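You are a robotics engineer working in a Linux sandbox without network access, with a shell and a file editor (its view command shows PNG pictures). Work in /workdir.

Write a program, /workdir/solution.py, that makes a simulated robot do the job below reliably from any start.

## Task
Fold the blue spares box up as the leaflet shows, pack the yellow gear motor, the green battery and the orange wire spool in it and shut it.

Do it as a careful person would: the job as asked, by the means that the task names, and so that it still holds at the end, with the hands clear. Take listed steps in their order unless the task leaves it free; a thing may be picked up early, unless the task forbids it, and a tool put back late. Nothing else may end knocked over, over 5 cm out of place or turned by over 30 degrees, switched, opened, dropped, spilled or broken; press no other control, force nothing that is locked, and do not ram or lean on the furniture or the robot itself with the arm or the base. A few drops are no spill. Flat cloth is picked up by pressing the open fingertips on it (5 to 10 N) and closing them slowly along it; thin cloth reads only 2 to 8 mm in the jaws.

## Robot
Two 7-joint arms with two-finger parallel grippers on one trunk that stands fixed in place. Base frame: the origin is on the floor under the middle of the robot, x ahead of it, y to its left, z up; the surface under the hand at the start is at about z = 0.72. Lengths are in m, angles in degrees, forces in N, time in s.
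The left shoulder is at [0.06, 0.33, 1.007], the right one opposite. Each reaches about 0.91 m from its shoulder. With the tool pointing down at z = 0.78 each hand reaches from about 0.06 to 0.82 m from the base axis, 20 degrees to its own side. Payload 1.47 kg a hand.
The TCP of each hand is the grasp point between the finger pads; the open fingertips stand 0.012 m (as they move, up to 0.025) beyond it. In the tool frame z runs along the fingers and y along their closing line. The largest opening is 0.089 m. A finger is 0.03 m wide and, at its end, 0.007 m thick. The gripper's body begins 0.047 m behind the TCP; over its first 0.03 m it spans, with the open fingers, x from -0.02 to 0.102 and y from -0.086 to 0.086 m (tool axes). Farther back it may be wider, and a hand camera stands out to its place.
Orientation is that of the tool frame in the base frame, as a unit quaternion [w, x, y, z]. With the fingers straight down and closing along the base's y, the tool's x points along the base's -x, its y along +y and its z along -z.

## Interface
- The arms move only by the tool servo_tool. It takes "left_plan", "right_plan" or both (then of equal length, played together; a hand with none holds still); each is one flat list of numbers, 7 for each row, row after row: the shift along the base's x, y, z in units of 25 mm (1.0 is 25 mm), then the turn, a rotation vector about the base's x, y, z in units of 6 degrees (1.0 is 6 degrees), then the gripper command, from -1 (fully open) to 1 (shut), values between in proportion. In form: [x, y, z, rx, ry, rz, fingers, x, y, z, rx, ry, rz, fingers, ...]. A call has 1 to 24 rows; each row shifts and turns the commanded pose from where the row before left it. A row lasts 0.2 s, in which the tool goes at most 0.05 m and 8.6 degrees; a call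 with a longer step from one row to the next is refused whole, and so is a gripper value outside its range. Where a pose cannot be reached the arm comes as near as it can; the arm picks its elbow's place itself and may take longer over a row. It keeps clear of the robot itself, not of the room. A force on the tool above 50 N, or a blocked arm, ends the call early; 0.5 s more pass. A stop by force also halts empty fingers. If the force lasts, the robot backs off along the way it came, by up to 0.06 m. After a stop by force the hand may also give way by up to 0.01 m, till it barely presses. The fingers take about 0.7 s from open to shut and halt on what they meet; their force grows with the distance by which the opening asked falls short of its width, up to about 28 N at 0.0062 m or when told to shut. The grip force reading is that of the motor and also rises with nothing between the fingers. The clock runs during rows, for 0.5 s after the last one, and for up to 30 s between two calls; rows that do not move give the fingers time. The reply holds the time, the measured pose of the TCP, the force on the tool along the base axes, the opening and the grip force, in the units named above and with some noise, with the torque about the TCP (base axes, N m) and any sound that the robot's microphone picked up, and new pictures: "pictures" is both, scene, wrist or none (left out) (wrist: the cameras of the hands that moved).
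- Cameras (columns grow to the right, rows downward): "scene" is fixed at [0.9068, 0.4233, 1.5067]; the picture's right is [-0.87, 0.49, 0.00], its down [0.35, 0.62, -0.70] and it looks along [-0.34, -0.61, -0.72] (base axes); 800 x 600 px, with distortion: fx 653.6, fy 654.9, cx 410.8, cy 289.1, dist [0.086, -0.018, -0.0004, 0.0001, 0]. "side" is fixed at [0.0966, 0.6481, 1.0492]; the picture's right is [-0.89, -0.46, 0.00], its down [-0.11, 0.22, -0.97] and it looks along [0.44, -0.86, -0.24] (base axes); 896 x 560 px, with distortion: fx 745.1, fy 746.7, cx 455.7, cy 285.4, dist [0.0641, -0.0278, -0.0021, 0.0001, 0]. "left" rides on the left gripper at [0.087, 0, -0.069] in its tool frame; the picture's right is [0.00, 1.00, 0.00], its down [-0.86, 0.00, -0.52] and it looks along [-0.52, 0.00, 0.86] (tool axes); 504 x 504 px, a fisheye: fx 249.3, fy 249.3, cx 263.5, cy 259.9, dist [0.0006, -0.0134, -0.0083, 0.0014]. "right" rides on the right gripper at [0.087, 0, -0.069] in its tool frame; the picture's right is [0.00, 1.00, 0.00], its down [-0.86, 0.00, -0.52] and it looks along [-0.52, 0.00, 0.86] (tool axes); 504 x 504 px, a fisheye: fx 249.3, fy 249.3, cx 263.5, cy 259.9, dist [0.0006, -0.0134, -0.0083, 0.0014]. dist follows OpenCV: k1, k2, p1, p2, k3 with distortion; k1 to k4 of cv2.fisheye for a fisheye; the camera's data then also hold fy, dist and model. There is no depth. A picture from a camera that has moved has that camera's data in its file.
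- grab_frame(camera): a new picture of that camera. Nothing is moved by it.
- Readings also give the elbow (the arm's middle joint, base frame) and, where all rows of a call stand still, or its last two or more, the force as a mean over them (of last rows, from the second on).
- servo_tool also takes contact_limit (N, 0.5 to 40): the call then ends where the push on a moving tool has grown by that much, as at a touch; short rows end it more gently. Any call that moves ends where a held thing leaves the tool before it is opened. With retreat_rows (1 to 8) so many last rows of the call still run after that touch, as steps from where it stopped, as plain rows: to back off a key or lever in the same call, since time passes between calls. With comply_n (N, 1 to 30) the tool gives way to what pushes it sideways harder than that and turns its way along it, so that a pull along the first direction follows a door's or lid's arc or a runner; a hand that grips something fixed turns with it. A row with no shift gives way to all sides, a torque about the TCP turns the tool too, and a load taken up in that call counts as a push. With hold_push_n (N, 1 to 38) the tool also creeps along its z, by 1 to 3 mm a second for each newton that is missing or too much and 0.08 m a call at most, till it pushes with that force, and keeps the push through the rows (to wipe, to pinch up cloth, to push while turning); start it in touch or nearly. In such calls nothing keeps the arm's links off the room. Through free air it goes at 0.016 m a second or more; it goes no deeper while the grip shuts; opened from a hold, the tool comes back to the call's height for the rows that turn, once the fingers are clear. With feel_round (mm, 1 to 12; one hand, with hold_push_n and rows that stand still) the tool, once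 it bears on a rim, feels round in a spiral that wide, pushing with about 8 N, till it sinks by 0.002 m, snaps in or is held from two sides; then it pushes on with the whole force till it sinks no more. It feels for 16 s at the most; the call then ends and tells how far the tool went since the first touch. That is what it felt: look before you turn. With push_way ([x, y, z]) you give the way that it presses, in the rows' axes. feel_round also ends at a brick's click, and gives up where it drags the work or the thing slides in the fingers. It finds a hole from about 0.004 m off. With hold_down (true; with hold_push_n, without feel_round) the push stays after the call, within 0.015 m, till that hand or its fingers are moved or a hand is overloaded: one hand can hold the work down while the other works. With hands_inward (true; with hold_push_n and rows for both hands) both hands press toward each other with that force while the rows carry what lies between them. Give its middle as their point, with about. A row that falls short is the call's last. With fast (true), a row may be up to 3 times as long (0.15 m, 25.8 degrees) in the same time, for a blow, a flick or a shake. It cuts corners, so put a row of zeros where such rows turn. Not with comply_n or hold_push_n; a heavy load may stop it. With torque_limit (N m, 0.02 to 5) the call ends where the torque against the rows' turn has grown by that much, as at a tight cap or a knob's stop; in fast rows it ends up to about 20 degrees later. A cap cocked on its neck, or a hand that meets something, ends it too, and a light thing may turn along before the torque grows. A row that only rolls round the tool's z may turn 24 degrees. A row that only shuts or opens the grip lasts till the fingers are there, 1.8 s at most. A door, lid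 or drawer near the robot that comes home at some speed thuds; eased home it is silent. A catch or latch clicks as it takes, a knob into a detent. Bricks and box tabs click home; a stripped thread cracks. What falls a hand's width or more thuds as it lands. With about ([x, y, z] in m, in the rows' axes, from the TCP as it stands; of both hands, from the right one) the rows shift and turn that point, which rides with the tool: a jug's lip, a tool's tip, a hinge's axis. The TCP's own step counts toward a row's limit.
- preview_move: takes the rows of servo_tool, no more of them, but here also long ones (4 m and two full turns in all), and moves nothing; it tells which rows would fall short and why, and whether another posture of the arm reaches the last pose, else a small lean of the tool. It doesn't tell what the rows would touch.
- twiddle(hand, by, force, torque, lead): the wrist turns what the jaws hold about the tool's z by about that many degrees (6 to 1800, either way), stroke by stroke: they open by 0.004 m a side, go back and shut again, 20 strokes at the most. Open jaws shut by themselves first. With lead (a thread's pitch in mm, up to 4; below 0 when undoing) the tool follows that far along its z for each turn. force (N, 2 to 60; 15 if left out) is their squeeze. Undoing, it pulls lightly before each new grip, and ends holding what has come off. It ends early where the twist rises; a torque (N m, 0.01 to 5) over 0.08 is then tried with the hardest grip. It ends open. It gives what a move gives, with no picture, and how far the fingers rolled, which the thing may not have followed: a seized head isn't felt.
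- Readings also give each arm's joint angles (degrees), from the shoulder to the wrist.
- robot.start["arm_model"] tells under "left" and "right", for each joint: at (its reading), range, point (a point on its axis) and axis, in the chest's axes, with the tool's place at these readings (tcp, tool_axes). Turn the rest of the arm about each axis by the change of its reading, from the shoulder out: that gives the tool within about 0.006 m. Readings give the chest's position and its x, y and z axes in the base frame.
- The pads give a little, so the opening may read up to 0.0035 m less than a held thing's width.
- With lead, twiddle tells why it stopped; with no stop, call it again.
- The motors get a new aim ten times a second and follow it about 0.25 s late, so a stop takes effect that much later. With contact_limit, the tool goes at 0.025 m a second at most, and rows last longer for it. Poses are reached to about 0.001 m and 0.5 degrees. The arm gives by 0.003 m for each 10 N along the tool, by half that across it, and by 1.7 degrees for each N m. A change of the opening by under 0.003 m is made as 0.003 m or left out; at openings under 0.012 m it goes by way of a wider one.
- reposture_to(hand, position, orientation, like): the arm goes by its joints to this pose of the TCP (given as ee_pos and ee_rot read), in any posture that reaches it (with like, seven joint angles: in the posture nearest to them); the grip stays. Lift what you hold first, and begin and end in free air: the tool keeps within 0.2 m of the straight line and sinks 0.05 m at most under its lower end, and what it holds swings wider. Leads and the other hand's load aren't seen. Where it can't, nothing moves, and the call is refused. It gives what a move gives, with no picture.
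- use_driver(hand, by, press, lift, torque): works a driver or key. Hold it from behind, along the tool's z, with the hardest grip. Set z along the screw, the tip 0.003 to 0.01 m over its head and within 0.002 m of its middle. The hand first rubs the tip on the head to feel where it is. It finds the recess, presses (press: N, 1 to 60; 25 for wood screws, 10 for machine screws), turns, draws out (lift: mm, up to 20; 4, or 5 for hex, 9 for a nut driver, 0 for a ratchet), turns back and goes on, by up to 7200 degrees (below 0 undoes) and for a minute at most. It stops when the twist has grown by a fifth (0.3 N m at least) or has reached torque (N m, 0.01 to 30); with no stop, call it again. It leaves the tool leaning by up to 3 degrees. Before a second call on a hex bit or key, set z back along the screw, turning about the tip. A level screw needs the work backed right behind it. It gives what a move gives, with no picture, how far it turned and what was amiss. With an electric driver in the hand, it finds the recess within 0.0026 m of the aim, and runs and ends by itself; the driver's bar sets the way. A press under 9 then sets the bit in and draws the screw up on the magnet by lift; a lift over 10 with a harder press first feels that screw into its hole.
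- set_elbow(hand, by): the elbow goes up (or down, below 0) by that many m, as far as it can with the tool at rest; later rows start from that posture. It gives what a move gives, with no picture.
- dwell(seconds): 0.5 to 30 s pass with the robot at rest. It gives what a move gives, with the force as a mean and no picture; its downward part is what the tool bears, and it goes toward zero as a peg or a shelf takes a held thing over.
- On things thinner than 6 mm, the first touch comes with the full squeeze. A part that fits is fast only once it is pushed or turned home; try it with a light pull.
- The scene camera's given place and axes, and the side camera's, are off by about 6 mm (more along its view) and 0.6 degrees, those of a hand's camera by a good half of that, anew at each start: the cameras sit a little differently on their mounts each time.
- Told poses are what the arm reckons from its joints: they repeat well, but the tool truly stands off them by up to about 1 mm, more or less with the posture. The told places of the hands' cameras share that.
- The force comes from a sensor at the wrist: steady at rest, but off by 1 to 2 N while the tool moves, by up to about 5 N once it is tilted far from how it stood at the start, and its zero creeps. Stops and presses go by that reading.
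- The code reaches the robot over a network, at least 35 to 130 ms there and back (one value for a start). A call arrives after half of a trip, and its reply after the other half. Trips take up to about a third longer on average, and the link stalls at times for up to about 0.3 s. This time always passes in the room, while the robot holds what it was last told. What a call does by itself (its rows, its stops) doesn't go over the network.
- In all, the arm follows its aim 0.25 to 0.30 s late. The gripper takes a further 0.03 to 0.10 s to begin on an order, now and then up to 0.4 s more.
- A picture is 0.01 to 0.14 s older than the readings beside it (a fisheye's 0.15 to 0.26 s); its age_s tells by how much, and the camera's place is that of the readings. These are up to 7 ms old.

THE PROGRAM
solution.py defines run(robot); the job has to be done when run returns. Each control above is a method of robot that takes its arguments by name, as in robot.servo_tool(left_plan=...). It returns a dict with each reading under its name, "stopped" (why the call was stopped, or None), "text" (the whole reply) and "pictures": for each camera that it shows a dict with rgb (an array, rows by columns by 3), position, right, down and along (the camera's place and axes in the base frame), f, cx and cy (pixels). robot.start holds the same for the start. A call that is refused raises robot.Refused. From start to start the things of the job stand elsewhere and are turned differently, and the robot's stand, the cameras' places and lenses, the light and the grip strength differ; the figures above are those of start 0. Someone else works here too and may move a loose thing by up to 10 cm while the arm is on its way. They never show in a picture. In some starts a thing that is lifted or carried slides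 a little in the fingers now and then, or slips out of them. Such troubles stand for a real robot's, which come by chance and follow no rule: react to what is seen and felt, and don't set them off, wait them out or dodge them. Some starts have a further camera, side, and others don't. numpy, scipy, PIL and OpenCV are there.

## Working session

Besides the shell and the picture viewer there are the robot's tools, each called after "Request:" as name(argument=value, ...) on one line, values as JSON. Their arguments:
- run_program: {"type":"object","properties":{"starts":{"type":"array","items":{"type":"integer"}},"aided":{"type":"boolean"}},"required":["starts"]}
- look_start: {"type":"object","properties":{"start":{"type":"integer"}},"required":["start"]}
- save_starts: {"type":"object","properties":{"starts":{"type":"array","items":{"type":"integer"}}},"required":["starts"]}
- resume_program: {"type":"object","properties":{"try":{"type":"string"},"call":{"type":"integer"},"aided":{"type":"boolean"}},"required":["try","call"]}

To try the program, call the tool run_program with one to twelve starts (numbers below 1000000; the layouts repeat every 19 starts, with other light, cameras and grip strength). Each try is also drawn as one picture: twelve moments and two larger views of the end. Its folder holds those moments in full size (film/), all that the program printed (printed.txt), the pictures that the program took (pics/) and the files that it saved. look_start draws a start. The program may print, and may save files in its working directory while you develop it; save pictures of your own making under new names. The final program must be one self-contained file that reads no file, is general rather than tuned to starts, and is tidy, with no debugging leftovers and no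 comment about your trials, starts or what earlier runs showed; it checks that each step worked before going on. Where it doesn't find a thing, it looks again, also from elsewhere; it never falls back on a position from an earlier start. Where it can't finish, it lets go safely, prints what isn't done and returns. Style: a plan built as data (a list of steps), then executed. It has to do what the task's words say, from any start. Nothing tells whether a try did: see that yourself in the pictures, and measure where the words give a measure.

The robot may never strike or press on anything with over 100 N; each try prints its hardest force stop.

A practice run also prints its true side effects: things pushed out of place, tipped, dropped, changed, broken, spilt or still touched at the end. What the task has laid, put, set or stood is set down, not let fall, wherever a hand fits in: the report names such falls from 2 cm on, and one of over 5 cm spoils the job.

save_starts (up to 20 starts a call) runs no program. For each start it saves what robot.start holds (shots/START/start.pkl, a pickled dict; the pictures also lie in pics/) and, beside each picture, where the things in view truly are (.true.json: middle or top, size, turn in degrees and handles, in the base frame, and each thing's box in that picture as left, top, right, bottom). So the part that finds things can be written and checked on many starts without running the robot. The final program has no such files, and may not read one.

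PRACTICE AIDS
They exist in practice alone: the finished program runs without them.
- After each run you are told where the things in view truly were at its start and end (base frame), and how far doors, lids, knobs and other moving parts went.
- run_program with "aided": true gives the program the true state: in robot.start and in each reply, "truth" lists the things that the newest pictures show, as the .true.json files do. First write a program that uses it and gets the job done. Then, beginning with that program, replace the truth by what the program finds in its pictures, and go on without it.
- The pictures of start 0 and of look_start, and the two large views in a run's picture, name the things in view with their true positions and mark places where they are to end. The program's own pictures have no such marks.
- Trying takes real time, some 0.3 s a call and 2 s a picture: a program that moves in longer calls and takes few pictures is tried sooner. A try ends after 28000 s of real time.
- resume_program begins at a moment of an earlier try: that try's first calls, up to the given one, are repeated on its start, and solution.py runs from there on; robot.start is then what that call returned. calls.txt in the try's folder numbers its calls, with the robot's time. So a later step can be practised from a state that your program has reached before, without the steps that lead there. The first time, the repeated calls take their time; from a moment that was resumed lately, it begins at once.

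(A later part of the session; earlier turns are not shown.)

```bash
cd /workdir && cat src/g_folding.py src/h_packing.py src/i_plan.py
```

```text
# ---------------------------------------------------------------- folding

def hinge(x, y, outward):
    """A frame on a crease, with x pointing out over its flap."""
    return shift(x, y) @ turn(Z, outward)


SIDES = {'right side': hinge(81.5, 0, 0), 'left side': MIRROR_X @ hinge(81.5, 0, 0)}
SIDE_GRIP = tool((0, 0, 18), 90)


def finger(out, up):
    """Upright shut fingers whose inner corner is at a place in a crease's frame."""
    return tool((out, 0, up), 0, 1.5, 180, -15)


def behind_flap(angle, width, lever):
    """The fingers behind a flap that stands at an angle: first against its edge, then on its back."""
    c, s = cos(angle), sin(angle)
    if angle <= 90:
        return finger((width - 3) * c + 1.5 * s, max(4, 1.5 + width * s - (width - lever)))
    return finger(lever * c + 1.5 * s, 1.5 + lever * s - 1.5 * c)


def lift_edge(job, crew, width, push, top):
    """Press the fingers against the edge of a flap that lies on the table, and lift it by friction to the angle `top`."""
    hand = crew.worker
    job.descend(hand, finger(width + 8, 6))
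    hand.move(rest=2)
    hand.tare()
    if not hand.move(finger(width + 8, -6), step=2, contact_limit=4):
        raise Setback('no table was felt beside the flap')
    hand.frame = shift(z=hand.point(-15)[2]) @ hand.frame
    aim, grip = np.array([width + 3.0, 0]), max(push, 9)
    for _ in range(10):
        hand.move(finger(*aim), step=3, rest=2)
        force = hand.force()[::2]
        if force[0] > grip - 1.5:
            break
        aim += -min(3.5, (grip - force[0]) / 1.5), np.clip((force[1] - 1) / 3.5, -0.7, 1)
    else:
        raise Setback('the edge of the flap was not felt')
    pivot, angle = hand.point(-15)[::2] - (width, 0), 0
    for count in range(40):
        stride = 3 if count < 2 else 4 + width / 22
        wanted = grip if count < 2 else np.interp(angle, (25, 50), (push, max(0.4 * push, min(push, 4))))
        heading = angle + np.degrees(stride / width / 2)
        out = np.array([cos(angle), sin(angle)])
        aim += stride * np.array([-sin(heading), cos(heading)]) - out * np.clip((wanted - force @ out) / 2, -2, 2)
        hand.move(finger(*aim), step=stride / 2 + 0.1, rest=2)
        force, angle = hand.force()[::2], bearing(*hand.point(-15)[::2] - pivot)
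        if norm(force) < 0.7:
            raise Setback('the fingers slipped off the edge of the flap')
        if angle > top:
            job.follow(hand, crew.helper)
            return angle
    raise Setback('the flap does not rise')


def fold_flap(job, crew, width, push, lever, most):
    """Lift a flap and bend it over to the angle `most`, from where it springs back to six tenths of that."""
    hand, (crease, *_) = crew.worker, crew.step.folds
    job.approach(hand, crew.frame, crew.flipped, crew.step.way[0])
    angle = job.shape.get(crease, 0) - 12
    if angle < 15:
        angle = lift_edge(job, crew, width, push, 45)
    else:
        job.descend(hand, shift(6) @ behind_flap(angle, width, lever))

    def sweep(start, end):
        hand.move(*[behind_flap(a, width, lever) for a in np.linspace(start, end, int(abs(end - start) / 8) + 2)], rest=1)
        return end

    angle = sweep(angle, most + 3)
    for _ in range(5):
        job.follow(hand, crew.helper)
        corner = hand.point(-15)[::2] - (0, 1.5)
        short = most - bearing(*corner) - np.degrees(1.5 / norm(corner))
        if short < 1:
            break
        angle = sweep(angle, angle + min(8, 1.3 * short))
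    job.rig.wait(7)
    sweep(angle, 0.5 * most)


def behind_ear(angle, off=0):
    """The fingers behind an ear, in a frame on its crease whose y points along the unfolded ear."""
    return tool((turn(Z, angle) @ (16 + off, 30, 9, 1))[:3], 90, 3, 0)


def fold_ear(job, crew, most):
    hand = crew.worker
    job.approach(hand, crew.frame, crew.flipped, crew.step.way[0])
    job.descend(hand, behind_ear(-32, 7))
    hand.move(*[behind_ear(angle) for angle in np.linspace(-32, most, 23)], rest=1)
    job.rig.wait(6)
    hand.move(*[behind_ear(angle) for angle in np.linspace(most, 80, 9)], behind_ear(80, 3))


def square_side(job, crew):
    """The ears push a side outward as they go in; held upright for a while, it stays so."""
    hand = crew.worker
    job.approach(hand, crew.frame, crew.flipped, SIDE_GRIP, 34)
    job.pinch(hand, shift(2) @ SIDE_GRIP, 34)
    job.rig.wait(5)


ROLL = [(36, 66), (28, 60), (20, 58), (10, 58), (2, 62), (-6, 66), (-14, 63), (-22, 56), (-30, 50), (-42, 46), (-50, 40),
        (-56, 30), (-57, 20), (-56, 12), (-55, 6), (-52, 3)]
ROLL_AT = 42


def on_wall_top(out, up):
    return tool((out, ROLL_AT + 68, up), 90, 20, 90, 15)


def lock_front(job, crew):
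    """Roll the front wall over the ears, push its inner wall home, and press the tabs into their slots."""
    hand, helper = crew.worker, crew.helper
    job.approach(hand, crew.frame, crew.flipped, crew.step.way[0])
    lift_edge(job, crew, 87, 4.5, 58)
    hand.move(*[finger(*corner) for corner in ROLL], step=4, rest=2)
    aim = np.array([-47.0, 3])
    for _ in range(14):
        hand.move(finger(*aim), step=2, rest=2)
        job.follow(hand, helper)
        out, _, up = hand.point(15)
        if out > -9.5 or hand.force()[0] < -26:
            break
        aim += 3, np.clip(4.5 - up, -1, 1)
    if out < -13:
        raise Setback('the inner wall does not go home')
    hand.relief = 0, [hand.frame @ finger(out - 34, aim[1] + up) @ hand.roll for up in (4, 12)]
    hand.move(rest=5, hold_push_n=20, hold_down=True, push_way=[0, 0, -1])
    if job.rig.clicks < crew.step.clicks:
        press_tabs(job, crew)


def press_tabs(job, crew):
    """While one hand keeps the inner wall home, the other presses on the wall's top."""
    hand, helper = crew.worker, crew.helper
    job.park(helper)
    hand.relief = 0, [hand.frame @ shift(-6, 0, 10) @ inv(hand.frame) @ hand.aim]
    helper.use(hand.frame, crew.helper_flipped)
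    out = hand.point(15)[0] + 3
    helper.fly(above(on_wall_top(out, 56), job.shape))
    helper.move(on_wall_top(out, 56), step=20, rest=2)
    helper.tare()
    helper.move(on_wall_top(out, 38), step=3, contact_limit=5)
    for _ in range(10):
        if job.rig.clicks >= crew.step.clicks or helper.force()[2] > 36:
            break
        helper.nudge(z=-2.5, rest=2)
    job.withdraw(helper)


BACK = hinge(0, 61.5, 90)


def under_lid(angle, radius, lean=42):
    """Leaning fingers behind the back wall and the lid, at an angle and a distance from the back wall's crease."""
    return tool((radius * cos(angle) + 1.5 * sin(angle), 0, 1.5 + radius * sin(angle)), 0, lean, 0, -15)


RAISE = [under_lid(*spot) for spot in ((30, 135), (45, 125), (58, 115), (70, 95), (78, 70), (84, 45), (92, 36))]


def fold_back(job, crew):
    """Get the fingers under the lid, lifting its far edge if that lies low, and push the back wall upright."""
    hand, tuck = crew.worker, folded(job.shape, RIM[RIM[:, 0] == RIM[-1, 0]])
    job.approach(hand, crew.frame, crew.flipped, finger(196, 0))
    if tuck[:, 2].max() < 28:
        angle = lift_edge(job, crew, 188, 3.5, 24)
        hand.move(under_lid(angle, 185, 14), under_lid(angle - 2, 176, 30), under_lid(angle - 2, 160), step=8)
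    else:
        job.descend(hand, under_lid(5.5, 200, 35))
        hand.move(under_lid(8, 140, 35), step=12)
    hand.relief = 0, [hand.frame @ pose @ hand.roll for pose in (RAISE[2], under_lid(25, 190))]
    if hand.move(*RAISE, step=5, contact_limit=12) and hand.point(-15)[0] > 6:
        raise Setback('the back wall is stuck')
    job.rig.wait(4)
    hand.move(*RAISE[-2:2:-1], step=10)


def on_lid(angle, radius):
    """Upright fingers on the inside of the lid."""
    return tool((radius * cos(angle), 0, CARD + radius * sin(angle)), 180, corner=15)


def lay_back(job, crew):
    """Lay the lid on the table again, so that its flaps can be folded there."""
    hand = crew.worker
    angle = job.shape['back wall'] + job.shape['lid'] + 12
    job.approach(hand, crew.frame, crew.flipped, on_lid(angle, 140))
    hand.move(*[on_lid(a, 140) for a in np.linspace(angle, min(angle, 35), 6)], on_lid(8, 85), step=15)
    hand.move(on_lid(-3, 80), step=3, contact_limit=7)
    job.rig.wait(8)


def before_tuck(y, up, lean=6):
    """The helping fingers in front of the box, with their near corner at a place of the box's y."""
    return tool((y - 61.5, -22, up), 180, lean, 180, -15)


BACKSTOP = before_tuck(-58, 45, 30)


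def backstop(job, crew):
    """Rest the helping hand on the front wall's outer edge, so that the box can be pushed from behind."""
    helper = crew.helper
    job.approach(helper, crew.frame, crew.helper_flipped, BACKSTOP)
    job.descend(helper, shift(z=11) @ BACKSTOP)
    if not helper.move(shift(z=-7) @ BACKSTOP, step=2, contact_limit=4):
        raise Setback('the front wall was not felt')
    helper.relief = 0, [helper.frame @ before_tuck(-100, 62, 30) @ helper.roll]
    helper.nudge(z=-5, rest=1)


def stand_back(job, crew):
    backstop(job, crew)
    fold_back(job, crew)


# ---------------------------------------------------------------- packing and shutting

GRIP_HEIGHT = 4.5
SLOTS = {name: tool((x, 1.5, GRIP_HEIGHT - 1)) for name, x in zip(PARTS, (-49, 49, 0))}


def locate(job, hand, name):
    """Look down at where a part was last seen, then wherever its colour shows, then all over the table."""
    part, room = PARTS[name], job.room
    lookouts = [room.parts[name], job.place[:3, 3]] + [np.array([x, y, room.table]) for y in (-230, 0, 230)
                                                       for x in (room.edge + 120, room.edge + 330)]
    for count, lookout in enumerate(spot for spot in lookouts if spot is not None):
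        view = job.look_down(hand, lookout, (0, 90, -90)[count % 3])
        found = find_part(view, part, lookout)
        spot = found[:3, 3] if found is not None else spot_part([view, job.view('scene')], part, room.table, room.top)
        if spot is not None and (found is None or norm(spot - lookout) > 60):
            found = find_part(job.look_down(hand, spot, 90), part, spot)
        if found is not None:
            room.parts[name] = found[:3, 3]
            return found
    raise Setback(f'the {name} is nowhere to be seen')


def carrying_way(job, hand, grasps, slot):
    """One of the grasps, and the lowest way from there to above the slot that keeps clear of the lid."""
    lid = carry(job.place, folded(job.shape, np.r_[RIM[::2, :3], FACES]))
    lid = lid[lid[:, 2] > job.room.table + WALL + 5]
    detours = [[]] + [[point] for point in carry(job.place, np.array([(x, y, 0) for x in (-260, 0, 260) for y in (-150, 0)]))]
    options = []
    for grasp, height, detour in itertools.product(grasps, (WALL + 14, hover_height(job.shape)), detours):
        corners = np.array([grasp[:3, 3], *detour, slot[:3, 3]])
        lengths = np.r_[0, np.cumsum(norm(np.diff(corners, axis=0)) + 1)]
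        spin = wrap(bearing(*slot[:2, 0]) - bearing(*grasp[:2, 0]))
        way = [shift(*(np.interp(share * lengths[-1], lengths, axis) for axis in (corners - corners[0]).T[:2]), height)
               @ turn(Z, share * spin, corners[0]) @ grasp for share in np.linspace(0, 1, 14)]
        ease, balls = comfort(job.room, hand.side, np.array(way))
        gap = (norm(balls[:, :len(HAND_BALLS), None] - lid).min(-1, initial=999) - np.maximum(HAND_BALLS[:, 3], 45)).min()
        options.append((min(ease, gap / 15, 0.7) - height / 500 - lengths[-1] / 4000 - abs(spin) / 2000, grasp, way))
    return max(options, key=lambda option: option[0])[1:]


def lower(hand, pose, slack):
    """Set down what the hand holds. It may be borne up to `slack` above the pose."""
    if not hand.move(shift(z=-10) @ pose, step=3, contact_limit=3) or hand.point()[2] > pose[2, 3] + slack:
        raise Setback('the part does not come to rest where it should')


def pack(job, crew):
    hand, name = crew.worker, crew.step.part
    part, seat = PARTS[name], SLOTS[name] @ roll_for(SAME, crew.flipped)
    job.park(crew.helper, 900)
    found = locate(job, hand, name)
    grasp, way = carrying_way(job, hand, [found @ tool((0, 0, GRIP_HEIGHT), grip) for grip in part.grips], job.place @ seat)
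    hand.fly(shift(z=hover_height(job.shape)) @ grasp)
    for height in (80, 45):
        hand.move(shift(z=height) @ grasp, rest=2, gap=part.length + 15)
        again = find_part(job.view(hand.side), part, found[:3, 3])
        if again is None or norm(again[:3, 3] - found[:3, 3]) > 25:
            raise Setback(f'the {name} is not where it was')
        found = again
        grasp = min((found @ tool((0, 0, GRIP_HEIGHT), grip) for grip in part.grips), key=lambda pose: norm(pose[:3, 0] - grasp[:3, 0])) \
            if len(part.grips) == 2 else shift(*found[:3, 3] - grasp[:3, 3] + GRIP_HEIGHT * Z) @ grasp
    hand.move(shift(z=35) @ grasp, rest=1)
    if hand.move(grasp, step=4, contact_limit=4) and hand.point()[2] > grasp[2, 3] + 6:
        raise Setback(f'the fingers do not go round the {name}')
    hand.relief = part.length + 8, []
    hand.move(rest=5, gap=0)
    if not -7 < hand.opening() - part.length < 3:
        raise Setback(f'the fingers did not shut on the {name}')
    way[0] = shift(z=way[0][2, 3] - grasp[2, 3]) @ grasp
    try:
        hand.move(way[0], step=12)
        hand.move(*way[1:], step=25, rest=2)
        job.sight(hand)
        hand.move(shift(z=WALL + 10) @ job.place @ seat, step=25, rest=1)
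        lower(hand, job.place @ seat, 8)
    except Setback:
        job.rig.wait(1)
        if hand.opening() > part.length / 2:
            hand.nudge(z=way[0][2, 3] - hand.point()[2], step=12)
            nearest = np.argmin([norm(pose[:3, 3] - hand.point()) for pose in way])
            hand.move(*way[nearest::-1], step=25, rest=1)
            lower(hand, grasp, 30)
        else:
            job.room.parts[name] = hand.point() * (1, 1, 0) + job.room.table * Z
        raise
    job.room.parts[name] = (job.place @ seat)[:3, 3] * (1, 1, 0) + job.room.table * Z


def lies_inside(job, name):
    """Whether a part lies in the box near its slot, clear of where the lid's flaps come down."""
    part, hand = PARTS[name], job.hands[nearest_side(job.place[:3, 3])]
    for camera in (0, 90):
        found = find_part(job.look_down(hand, job.place[:3, 3], camera), part, job.place[:3, 3])
        if found is not None:
            ends = carry(inv(job.place) @ found, part.length / 2 * np.array([-Y, Y]))
            middle = ends.mean(0)
            return abs(middle[0] - SLOTS[name][0, 3]) < 7 and abs(middle[1] - 3) < 12 and (len(part.grips) > 2 or abs(ends[0, 0] - middle[0]) < 8)
    return False


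def over_lid(angle):
    """The fingers on the lid, with the back wall upright and the lid folded to an angle."""
    lean = 35 - 0.27 * angle
    spot = turn(Y, -angle, (0, 0, 42.5)) @ (1.5 + max(0, -30 * cos(angle + lean)), 22, 42.5 + 63, 1)
    return tool(spot[:3], 0, lean, 0, -15)


SWING = [shift(y=22) @ under_lid(*spot, 35) for spot in zip([10, *np.linspace(15, 90, 10)], [175, *np.linspace(127, 105, 10)])] \
    + [over_lid(angle) for angle in range(4, 69, 8)]


def shut(job, crew):
    """Swing the lid over against a backstop, stroke the tuck in behind the front wall, and press the lid home."""
    hand, guide = crew.worker, crew.helper
    backstop(job, crew)
    job.approach(hand, crew.frame, crew.flipped, SWING[0])
    job.descend(hand, SWING[0])
    hand.move(*SWING[1:11], step=12)
    hand.relief = 0, [hand.frame @ pose @ hand.roll for pose in [*SWING[-1:4:-1], SWING[0]]]
    for poses in (SWING[11:16], SWING[16:]):
        if hand.move(*poses, step=4, contact_limit=9):
            raise Setback('the wings do not go in')
    guide.move(before_tuck(-66, 52, 30), before_tuck(-80, 58))
    guide.move(*[before_tuck(*spot) for spot in ((-71, 58), (-65, 51), (-58, 47), (-51, 46.5))], step=3, rest=2)
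    hand.move(over_lid(74), over_lid(80), step=3, rest=2)
    for _ in range(8):
        if hand.point(-15)[2] < over_lid(79)[2, 3] + 15 * sin(14) or hand.force()[2] > 9:
            break
        hand.nudge(-0.4, 0, -2, rest=2)
    guide.nudge(-12, 0, 2, rest=1)
    for _ in range(10):
        if hand.force()[2] > 16:
            break
        hand.nudge(-0.4, 0, -3, rest=2)
    if hand.point(15)[2] > WALL + 3:
        raise Setback('the tuck does not go in')
    job.rig.wait(6)
    hand.relief = 0, [shift(z=up) @ hand.aim for up in range(2, 22, 2)]
    for side in (hand, guide):
        job.withdraw(side)
    job.rig.wait(10)


# ---------------------------------------------------------------- the plan

def flap_step(crease, frame, width, push, lever, most, slack, hold, others=(), meanwhile=()):
    way = [finger(width + 8, 0), behind_flap(90, width, lever), behind_flap(most, width, lever)]
    return Step(f'fold the {crease}', partial(fold_flap, width=width, push=push, lever=lever, most=most), [frame], way, hold,
                folds={crease: (0.595 * most, slack), **dict(others)}, meanwhile=dict(meanwhile))


HALVES = {'right': SAME, 'left': MIRROR_X}
ENDS = {'front': (MIRROR_Y, 154), 'back': (SAME, 170)}
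BACKS = [across @ BACK for across in HALVES.values()]
BACK_WAY = [under_lid(5.5, 200, 35), RAISE[0], RAISE[-1]]
BACK_UP = {'back wall': (45, 20), 'lid': (13, 30)}
LID_FLAT = {'back wall': 0, 'lid': 0}

SIDE_STEPS = [flap_step(f'{half} side', SIDES[f'{half} side'], 40, 13, 30, 147.5, 13, (-108, 0, 30),
                        {f'{half} {end} ear': (-20, None) for end in ENDS}) for half in HALVES]
LATER_STEPS = [
    *[Step(f'fold the {half} {end} ear in', partial(fold_ear, most=most), [across @ along @ shift(82, 58.5)],
           [behind_ear(angle) for angle in (-32, 60, most)], (-100, -88, 30),
           folds={f'{half} {end} ear': (90, 25), f'{half} side': (84, None)})
      for end, (along, most) in ENDS.items() for half, across in HALVES.items()],
    *[Step(f'square the {name}', square_side, [frame], [SIDE_GRIP], folds={name: (88, 8)}) for name, frame in SIDES.items()],
    Step('roll the front wall over and lock it', lock_front, [across @ hinge(-ROLL_AT, -61.5, -90) for across in HALVES.values()],
         [finger(95, 0), finger(-6, 66), finger(-57, 20), finger(-39, 4)], (-97, ROLL_AT - 14, 36), [on_wall_top(-6, 44)],
         {'front wall': (90, 10), 'wall top': (85, 90), 'inner wall': (95, 90)}, clicks=2),
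    Step('fold the back wall up', fold_back, [BACK], [finger(196, 0), *BACK_WAY], (-69, 0, 25), folds=BACK_UP,
         meanwhile={'back wall': 90, 'lid': 18}),
    Step('lay the lid back', lay_back, [BACK], [on_lid(75, 140), on_lid(0, 80)], (-70, 0, 25),
         folds={'back wall': (6, 12), 'lid': (6, 12)}),
    *[flap_step(f'{half} wing', across @ hinge(77, 171, 0), 32, 15, 24, 156, 9, (-96, -4, 34), meanwhile=LID_FLAT)
      for half, across in HALVES.items()],
    flap_step('tuck', hinge(0, 215.5, 90), 34.2, 17, 24, 100, 15, (-68, 0, 34), meanwhile=LID_FLAT),
    Step('stand the back wall up again', stand_back, BACKS, BACK_WAY, assist=[BACKSTOP], folds=BACK_UP),
    *[Step(f'pack the {name}', pack, [SAME], [slot], part=name) for name, slot in SLOTS.items()],
    Step('shut the lid', shut, BACKS, [SWING[0], SWING[10], over_lid(80)],
         assist=[BACKSTOP, before_tuck(-51, 46.5)], folds={'back wall': (90, 12), 'lid': (90, 12), 'tuck': (88, None)}),
]


def perform(job, step, later):
    """Do a step and see that it worked, with a few more goes if it did not."""
    failed, job.rig.clicks = [], 0
    for _ in range(4):
        trouble = None
        try:
            job.attempt(step, later, failed)
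        except Setback as setback:
            trouble = str(setback)
        job.look(step)
        if step.clicks:
            trouble = None if job.rig.clicks >= step.clicks else trouble or 'the tabs did not click home'
        if step.part:
            trouble = None if lies_inside(job, step.part) else trouble or f'the {step.part} does not lie in its place'
            job.packed += [step.part] * (not trouble)
        trouble = trouble or next((f'the {name} stands at {job.shape[name]:.0f} degrees'
                                   for name, (angle, slack) in step.folds.items() if slack and abs(job.shape[name] - angle) > slack), None)
        if not trouble:
            return
        print(f'{step.name}: {trouble}')
    raise Setback(trouble)


def find_blank(job):
    for tries_left in (2, 1, 0):
        try:
            return job.survey()
        except Setback as setback:
            print(f'find the blank: {setback}')
            if not tries_left:
                raise


def run(robot):
    job = Job(robot)
    plan = SIDE_STEPS + LATER_STEPS
    try:
        find_blank(job)
        plan[:2] = sorted(SIDE_STEPS, key=lambda step: -merits([step], {}, job.room, job.place[None]).item())
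        while plan:
            perform(job, plan[0], plan[1:])
            plan.pop(0)
    except Setback as setback:
        print(f'Stopped because {setback}. Not done:', '; '.join(step.name for step in plan))
```

```bash
cd /workdir && cat src/a_geometry.py src/b_blank.py src/d_arms.py src/e_choosing.py
```

```text
"""Fold the blue spares box, pack the three parts into it and shut it.

Lengths are in mm and angles in degrees. A pose is a 4x4 matrix; a hand's pose is that of the
middle of its shut fingertips, with z along the fingers and x toward its camera.
"""
import itertools
import re
from dataclasses import dataclass, field
from functools import partial

import cv2
import numpy as np
from scipy import ndimage
from scipy.spatial.transform import Rotation


class Setback(Exception):
    """A step did not go as it should."""


# ---------------------------------------------------------------- geometry

X, Y, Z = np.eye(3)
SAME = np.eye(4)
MIRROR_X = np.diag([-1.0, 1, 1, 1])
MIRROR_Y = np.diag([1.0, -1, 1, 1])
HALF_TURN = MIRROR_X @ MIRROR_Y
inv = np.linalg.inv


def cos(degrees):
    return np.cos(np.radians(degrees))


def sin(degrees):
    return np.sin(np.radians(degrees))


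def bearing(x, y):
    return np.degrees(np.arctan2(y, x))


def wrap(degrees):
    return (degrees + 180) % 360 - 180


def norm(v):
    return np.linalg.norm(v, axis=-1)


def unit(v):
    return v / (norm(v)[..., None] + 1e-12)


def dot(a, b):
    return (a * b).sum(-1)


def shift(x=0.0, y=0.0, z=0.0):
    pose = np.eye(4)
    pose[:3, 3] = x, y, z
    return pose


def turn(axis, degrees=1.0, about=(0, 0, 0)):
    pose = np.eye(4)
    pose[:3, :3] = Rotation.from_rotvec(np.multiply(axis, degrees), degrees=True).as_matrix()
    pose[:3, 3] = about - pose[:3, :3] @ about
    return pose


def carry(pose, points):
    """The points moved by a pose, or by each of a stack of poses."""
    return points @ np.swapaxes(pose[..., :3, :3], -1, -2) + pose[..., None, :3, 3]


def tool(at, camera=0, lean=0, toward=0, corner=0):
    """Fingers down with the camera on the bearing `camera` and the wrist leaning `toward` a bearing.

    The point of the fingertips that is `corner` along the tool's x lies `at` the given place.
    """
    down = np.diag([1.0, -1, -1, 1])
    return shift(*at) @ turn(Z, toward) @ turn(Y, lean) @ turn(Z, camera - toward) @ down @ shift(-corner)


# ---------------------------------------------------------------- the box

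CARD = 3.0
WALL = 44.0


def both_halves(half):
    return half + [(-x, y) for x, y in half[::-1]]


def left_and_right(name, parent, crease, outward, outline):
    return {f'{side} {name}': (parent.format(side), (sign * crease[0], crease[1]), 90 - sign * (90 - outward),
                               [(sign * x, y) for x, y in outline])
            for side, sign in (('right', 1), ('left', -1))}


# The flat blank, with the origin under the middle of its base and y toward the lid. For each panel:
# the panel that it hangs on, a point on its crease, the bearing in which it lies from there, and its outline.
PANELS = {
    'base': (None, (0, 0), 0, both_halves([(81.5, -61.5), (81.5, 61.5)])),
    **left_and_right('side', 'base', (81.5, 0), 0, [(81.5, -58.3), (121.5, -58.3), (121.5, 58.3), (81.5, 58.3)]),
    **left_and_right('front ear', '{} side', (81.5, -58.3), -90,
                     [(84.5, -58.3), (84.5, -108.5), (109.7, -108.5), (119.5, -88.5), (119.5, -58.3)]),
    **left_and_right('back ear', '{} side', (81.5, 58.3), 90,
                     [(84.5, 58.3), (84.5, 108.5), (109.7, 108.5), (119.5, 88.5), (119.5, 58.3)]),
    'front wall': ('base', (0, -61.5), -90, both_halves([(81.5, -61.5), (81.5, -102.5)])),
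    'wall top': ('front wall', (0, -102.5), -90, both_halves([(78, -102.5), (78, -109.2)])),
    'inner wall': ('wall top', (0, -109.2), -90,
                   both_halves([(77.7, -109.2), (75.5, -145.7), (62, -145.7), (60, -148.5), (30, -148.5), (28, -145.7)])),
    'back wall': ('base', (0, 61.5), 90, both_halves([(80.5, 61.5), (80.5, 102.6)])),
    'lid': ('back wall', (0, 102.6), 90, both_halves([(77, 102.6), (77, 217)])),
    **left_and_right('wing', 'lid', (77, 159.4), 0,
                     [(77, 110.5), (91, 118), (102, 131), (109, 148), (109, 198), (77, 211)]),
    'tuck': ('lid', (0, 215.5), 90, both_halves([(71.5, 215.5), (60.5, 249.7)])),
}


def panel_poses(shape):
    """Where each panel is, for the crease angles in `shape` (flat where it has none)."""
    poses = {None: SAME}
    for name, (parent, crease, outward, _) in PANELS.items():
        poses[name] = poses[parent] @ turn((sin(outward), -cos(outward), 0), shape.get(name, 0), (*crease, CARD / 2))
    return np.array([poses[name] for name in PANELS])


def trace(outline):
    """Points along a polygon, each with the direction of its edge."""
    corners, points = np.array(outline, float), []
    for a, b in zip(corners, np.roll(corners, -1, 0)):
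        count = int(norm(b - a) / 5) + 1
        points += [(*(a + (b - a) * (k + 0.5) / count), *unit(b - a)) for k in range(count)]
    return np.array(points)


def sample_blank():
    """Points along the panels' outlines and points spread over the panels, each after its panel's index."""
    rim, faces = [], []
    for index, (_, _, _, outline) in enumerate(PANELS.values()):
        corners = np.float32(outline)
        rim += [(index, *point) for point in trace(outline)]
        grid = [np.linspace(low + 2, high - 2, int((high - low) / 16) + 2) for low, high in zip(corners.min(0), corners.max(0))]
        faces += [(index, *point) for point in itertools.product(*grid)
                  if cv2.pointPolygonTest(corners, np.float32(point), False) >= 0]
    return np.array(rim), np.array(faces)


RIM, FACES = sample_blank()


def folded(shape, samples, height=CARD / 2):
    """The samples of the flat blank, at a height in the card, where they lie in a folded shape."""
    flat = np.c_[samples[:, 1:3], np.broadcast_to(height, len(samples)), np.ones(len(samples))]
    return np.einsum('nij,nj->ni', panel_poses(shape)[samples[:, 0].astype(int)], flat)[:, :3]


def hover_height(shape):
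    return max(110, folded(shape, RIM)[:, 2].max() + 45)


# ---------------------------------------------------------------- the arms

SHOULDER = {'left': np.array([60.0, 330, 1007]), 'right': np.array([60.0, -330, 1007])}
OTHER = {'left': 'right', 'right': 'left'}
TIP = 24.3
WIDE = 88.8
UPPER_ARM, FOREARM, WRIST_OFFSET, HAND_LENGTH = 297.7, 351.2, 76.0, 247.0 + TIP

# Balls (x, y, z, radius) that cover a shut hand, in its own frame.
HAND_BALLS = np.array([
    (0, 0, -16, 16), (0, 0, -48, 26), (0, 27, -74, 26), (0, -27, -74, 26), (0, 18, -108, 36),
    (0, -18, -108, 36), (-45, 0, -115, 22), (-45, 0, -140, 22), (94, 0, -105, 32), (65, 0, -140, 28),
    (0, 0, -145, 50), (0, 0, -190, 48), (0, 0, -235, 48), (0, 0, -275, 50)], float)
ARM_RADII = np.r_[HAND_BALLS[:, 3], 55, 50, 50, 50, 50, 55, 62, 62]


def nearest_side(point):
    return min(SHOULDER, key=lambda side: norm(point - SHOULDER[side]))


def posture(side, poses):
    """Elbow-up postures for a stack of poses: joint angles, reach to spare and the covering balls' centres."""
    along, camera = poses[..., :3, 2], poses[..., :3, 0]
    flange = poses[..., :3, 3] - HAND_LENGTH * along - SHOULDER[side]
    forearm = unit(flange)
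    for _ in range(4):
        outward = unit(forearm - dot(forearm, along)[..., None] * along)
        wrist = flange - WRIST_OFFSET * outward
        ahead, span = unit(wrist * (1, 1, 0)), norm(wrist)
        slope = bearing(wrist[..., 2], dot(wrist, ahead))
        upper, lower = (slope + sign * np.degrees(np.arccos(np.clip((a * a + span ** 2 - b * b) / (2 * a * span), -1, 1)))
                        for sign, a, b in ((-1, UPPER_ARM, FOREARM), (1, FOREARM, UPPER_ARM)))
        pitch = lower + 12.75
        forearm = sin(pitch)[..., None] * ahead + cos(pitch)[..., None] * Z
    elbow = UPPER_ARM * (sin(upper)[..., None] * ahead + cos(upper)[..., None] * Z)
    level, bend = np.cross(Z, ahead), unit(np.cross(forearm, along))
    sign = 1 if side == 'right' else -1
    joints = np.stack([
        sign * bearing(ahead[..., 0], ahead[..., 1]), upper - 10.16, 0 * span, pitch - upper + 10.16,
        sign * bearing(dot(level, bend), dot(np.cross(level, bend), forearm)),
        np.degrees(np.arccos(np.clip(dot(forearm, along), -1, 1))),
        sign * bearing(dot(outward, camera), dot(np.cross(outward, camera), along))], -1)
    links = [wrist - back * forearm for back in (0, 60, 120, 180, 240, 300)] + [elbow, 0.7 * elbow]
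    balls = np.concatenate([carry(poses, HAND_BALLS[:, :3]), np.stack(links, -2) + SHOULDER[side]], -2)
    return joints, UPPER_ARM + FOREARM - span, balls


class Hand:
    """One arm. Its poses and forces are given in `frame`; `roll` tells how the hand is turned over."""

    def __init__(self, rig, side):
        self.rig, self.side = rig, side
        self.frame = self.roll = SAME
        self.zero = np.zeros(3)
        self.gap = self.opening()
        self.aim = self.held_at = self.measured()
        self.relief = None    # the opening and the poses by which the hand lets go of what it holds

    def use(self, frame=SAME, flipped=False):
        self.frame, self.roll = frame, roll_for(frame, flipped)

    def reading(self, name):
        return np.array(self.rig.reply[f'{self.side}_{name}'], float)

    def opening(self):
        return 1000 * float(self.reading('finger_gap'))

    def measured(self):
        pose = shift(*1000 * self.reading('ee_pos'))
        pose[:3, :3] = Rotation.from_quat(np.roll(self.reading('ee_rot'), -1)).as_matrix()
        return pose @ shift(z=TIP)

    def local(self, pose):
        return inv(self.frame) @ pose @ self.roll

    def point(self, corner=0):
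        """Where the fingertips' point at `corner` along the tool's x is."""
        return (self.local(self.measured()) @ shift(corner))[:3, 3]

    def push(self):
        name = 'mean force' if f'{self.side}_mean force' in self.rig.reply else 'ft_force'
        return self.reading(name)

    def tare(self):
        self.zero = self.push()

    def force(self):
        return (self.push() - self.zero) @ self.frame[:3, :3]

    def move(self, *poses, step=40, rest=0, gap=None, **options):
        """Go through the poses in straight lines. Tells whether a touch ended the way early."""
        self.gap = self.gap if gap is None else gap
        grip = 1 - 2 * self.gap / WIDE
        rows, aims, last = [], [], self.aim @ shift(z=-TIP)
        for pose in poses:
            goal = self.frame @ pose @ self.roll @ shift(z=-TIP)
            way = goal[:3, 3] - last[:3, 3]
            spin = Rotation.from_matrix(goal[:3, :3] @ last[:3, :3].T).as_rotvec(degrees=True)
            count = int(max(norm(way) / step, norm(spin) / 8) + 0.999) or 1
            for _ in range(count):
                last = shift(*way / count) @ turn(spin, 1 / count, last[:3, 3]) @ last
                rows.append([*way / count / 25, *spin / count / 6, grip])
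                aims.append(last)
        rows += [[0] * 6 + [grip]] * rest
        aims += [last] * rest
        for first in range(0, len(rows), 24):
            plan = [float(value) for row in rows[first:first + 24] for value in row]
            stopped = self.rig.call('servo_tool', **{self.side + '_plan': plan}, **options)['stopped']
            self.aim = self.measured() if stopped else aims[first:first + 24][-1] @ shift(z=TIP)
            if stopped and 'contact_limit' in options:
                return True
            if stopped:
                raise Setback(f'the {self.side} arm was stopped: {stopped}')
        return False

    def nudge(self, x=0, y=0, z=0, **options):
        return self.move(shift(x, y, z) @ self.local(self.aim), **options)

    def fly(self, pose):
        """Go through free air to a pose, in the elbow-up posture."""
        goal = self.frame @ pose @ self.roll
        like = posture(self.side, goal)[0]
        centre = goal @ shift(z=-TIP)
        stopped = self.rig.call('reposture_to', hand=self.side, position=(centre[:3, 3] / 1000).tolist(), like=like.tolist(),
                                orientation=np.roll(Rotation.from_matrix(goal[:3, :3]).as_quat(), 1).tolist())['stopped']
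        self.aim = self.measured()
        if stopped:
            raise Setback(f'the {self.side} arm was stopped: {stopped}')


def roll_for(frame, flipped):
    """The hand is the same turned by half a turn or mirrored, but for the side that its camera is on."""
    return (MIRROR_Y if np.linalg.det(frame) < 0 else SAME) @ (HALF_TURN if flipped else SAME)


class Rig:
    """The robot, with its last reply and its two hands."""

    def __init__(self, robot):
        self.robot, self.reply = robot, robot.start
        self.clicks = 0
        self.hands = {side: Hand(self, side) for side in SHOULDER}

    def call(self, control, **arguments):
        try:
            self.reply = getattr(self.robot, control)(**arguments)
        except self.robot.Refused as reason:
            raise Setback(f'{control} was refused: {reason}') from None
        self.clicks += sum(line.count('click') for line in re.findall('heard:.*', self.reply['text']))
        return self.reply

    def wait(self, seconds):
        self.call('dwell', seconds=seconds)


# ---------------------------------------------------------------- choosing hands and places

@dataclass
class Step:
    """A step of the plan. It is done in one of its `frames` on the box, which may be mirrored."""
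    name: str
    work: object
    frames: list
    way: list                                    # poses that the working hand passes
    hold: tuple = None                           # x, y and force with which the other hand holds the box down
    assist: list = None                          # poses that the other hand passes toward the end
    folds: dict = field(default_factory=dict)    # for each crease, the angle that it should keep and by how much it may miss
    meanwhile: dict = field(default_factory=dict)  # angles that other creases take while the step is done
    clicks: int = 0                              # how many tabs have to click home
    part: str = None                             # what the working hand has to fetch

    def result(self, shape):
        return {**shape, **{name: angles[0] for name, angles in self.folds.items()}}


def above(pose, shape):
    return shift(z=max(0, hover_height(shape) - pose[2, 3])) @ pose


def comfort(room, side, poses):
    """How easily an arm takes each run of poses (1 with ease, 0 barely), and where its balls then are."""
    joints, spare, balls = posture(side, poses)
    elbow, pitch, roll = (joints[..., k] for k in (3, 5, 6))
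    margins = [spare / 45, (170 - elbow) / 20, (pitch - 10) / 20, (168 - abs(roll)) / 20, (180 - abs(roll - roll[..., :1])) / 20,
               (room.clearance(balls[..., 0, :], room.free) - 8) / 12,
               (room.clearance(balls, room.open) - ARM_RADII)[..., 1:].min(-1) / 25,
               (balls[..., :len(HAND_BALLS), 0] - HAND_BALLS[:, 3] - 120).min(-1) / 30,
               (balls[..., 1] - ARM_RADII - room.wall).min(-1) / 40]
    return np.min(margins, (0, -1)), balls


def least_gap(first, second):
    """Between an arm in some poses and the other arm in some poses, given by their balls."""
    radii = [np.tile(np.float32(ARM_RADII + 10 * (ARM_RADII > 49)), balls.shape[-3]) for balls in (first, second)]
    a, b = (np.float32(balls.reshape(*balls.shape[:-3], len(sizes), 3)) for balls, sizes in zip((first, second), radii))
    squares = dot(a, a)[..., None] + dot(b, b)[..., None, :] - 2 * a @ np.swapaxes(b, -1, -2)
    return (np.sqrt(np.maximum(squares, 0)) - radii[0][:, None] - radii[1]).min((-1, -2))


def stands(step, shape, frame):
    """The poses in which a leaning hand can hold the box down without touching its walls."""
    poses = np.array([tool((*step.hold[:2], CARD + 2 * abs(sin(camera))), toward + camera, 30, toward, 15 * cos(camera))
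                      for toward in range(0, 360, 45) for camera in range(0, 360, 90)])
    walls = np.concatenate([folded({**state, **step.meanwhile}, np.r_[RIM[:, :3], FACES]) for state in (shape, step.result(shape))])
    balls = carry(frame @ poses @ roll_for(frame, False), HAND_BALLS[:, :3])
    gaps = (norm(balls[:, :, None] - walls[walls[:, 2] > 8]).min(-1, initial=999) - HAND_BALLS[:, 3]).min(-1)
    return poses[gaps >= min(-3, gaps.max())]


def choices(step, shape, room, places):
    """Each way of doing a step, with its merit, its best stand and whether its assisting hand is flipped at each place."""
    for index, frame in enumerate(step.frames):
        at = (places @ frame)[:, None]
        rolls = np.array([roll_for(frame, flipped) for flipped in (False, True)])
        way = np.array([above(step.way[0], shape), above(step.way[-1], step.result(shape)), *step.way])
        holds = stands(step, shape, frame) if step.hold else None
        for side in SHOULDER:
            if step.hold:
                hold_ease, hold_balls = comfort(room, OTHER[side], (at @ holds @ rolls[0])[:, :, None])
            if step.assist:
                help_ease, help_balls = comfort(room, OTHER[side], at[:, None] @ np.array(step.assist) @ rolls[:, None])
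            for flipped, roll in enumerate(rolls):
                merit, balls = comfort(room, side, at @ way @ roll)
                stand = helper_flipped = [None] * len(places)
                if room.parts.get(step.part) is not None:
                    spot = room.parts[step.part]
                    merit = np.minimum(merit, posture(side, tool(spot))[1] / 45)
                if step.hold:
                    ease = np.minimum(hold_ease, merit[:, None] + 0.1 * np.minimum(hold_ease, 2))
                    rows, columns = np.nonzero(ease > 0)
                    ease[rows, columns] = np.minimum(ease[rows, columns], least_gap(balls[rows], hold_balls[rows, columns]) / 25 + 0.4)
                    merit, stand = np.minimum(merit, ease.max(1)), holds[ease.argmax(1)]
                if step.assist:
                    ease = np.minimum(help_ease, least_gap(balls[:, None, -1:], help_balls) / 25 + 0.8)
                    merit, helper_flipped = np.minimum(merit, ease.max(1)), ease.argmax(1)
                yield (index, side, flipped), merit, stand, helper_flipped


def merits(steps, shape, room, places, every=1):
    """How well the steps, or every so many of them, can be done at each place."""
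    shapes = list(itertools.accumulate(steps, lambda before, step: step.result(before), initial=shape))
    return np.clip([np.max([merit for _, merit, _, _ in choices(step, before, room, places)], 0)
                    for step, before in list(zip(steps, shapes))[::every]], -1, 1)


def plan_slide(steps, shape, room, place, grips):
    """The grip and the places along the way that slide the box to where the steps go best, or None if it is there."""
    offsets = [20 * np.arange(min(0, (low - now) // 20), max(0, (high - now) // 20) + 1)
               for now, low, high in zip(place[:2, 3], (room.edge + 60, -150), (620, 450))]
    places = np.array([[shift(x, y) for y in offsets[1]] for x in offsets[0]])[:, :, None] \
        @ place @ np.array([turn(Z, 7.5 * k) for k in range(48)])
    start = (np.abs(offsets[0]).argmin(), np.abs(offsets[1]).argmin(), 0)
    rim = folded(shape, RIM[::4])
    clear, resting = (np.array([room.clearance(carry(row, rim), plan).min(-1) for row in places]) for plan in (room.open, room.free))
    toll = np.where(clear > min(0, clear[start]) - 4, 1 + np.maximum(0, 5 - clear / 4) ** 2, np.inf)
    lengths = norm(np.moveaxis(np.indices((3, 3, 3)) - 1, 0, -1))

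    def around(costs):
        return np.pad(np.pad(costs, ((0, 0), (0, 0), (1, 1)), 'wrap'), ((1, 1), (1, 1), (0, 0)), constant_values=np.inf)

    routes = {}
    for (index, grip), side, flipped in itertools.product(enumerate(grips), SHOULDER, (0, 1)):
        poses = (places @ grip @ roll_for(grip, flipped))[..., None, :, :]
        if comfort(room, side, poses[start])[0] > 0:
            ease = np.array([comfort(room, side, row)[0] for row in poses])
            price = np.where(ease > 0, toll + 4 * np.maximum(0, 1 - ease), np.inf)
            costs = np.full(toll.shape, np.inf)
            costs[start] = 0
            for _ in range(60):
                costs = np.minimum(costs, price + ndimage.grey_erosion(around(costs), structure=-lengths)[1:-1, 1:-1, 1:-1])
            routes[index, side, flipped] = costs
    if not routes:
        return None
    cost = np.min(list(routes.values()), 0)
    nodes = np.argwhere((resting > 8) & np.isfinite(cost))
    nodes = np.r_[[start], nodes[((nodes - start) % 2 == 0).all(1)]]
    for every, count in ((4, 120), (1, 1)):
        table = merits(steps, shape, room, places[tuple(nodes.T)], every)
        effort = cost[tuple(nodes.T)]
        ranking = 1.5 * table[0] + table.min(0) + table.mean(0) - 0.001 * effort - 0.2 * (effort > 0)
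        nodes = nodes[np.argsort(-ranking)[:count]]
    node = tuple(nodes[0])
    grip = min(routes, key=lambda key: routes[key][node])
    path, costs = [], around(routes[grip])
    while node != start:
        path.insert(0, places[node])
        i, j, k = node
        move = np.unravel_index((costs[i:i + 3, j:j + 3, k:k + 3] + lengths + 1e9 * (lengths == 0)).argmin(), (3, 3, 3))
        node = (i + move[0] - 1, j + move[1] - 1, (k + move[2] - 1) % 48)
    return (*grip, path) if path else None
```

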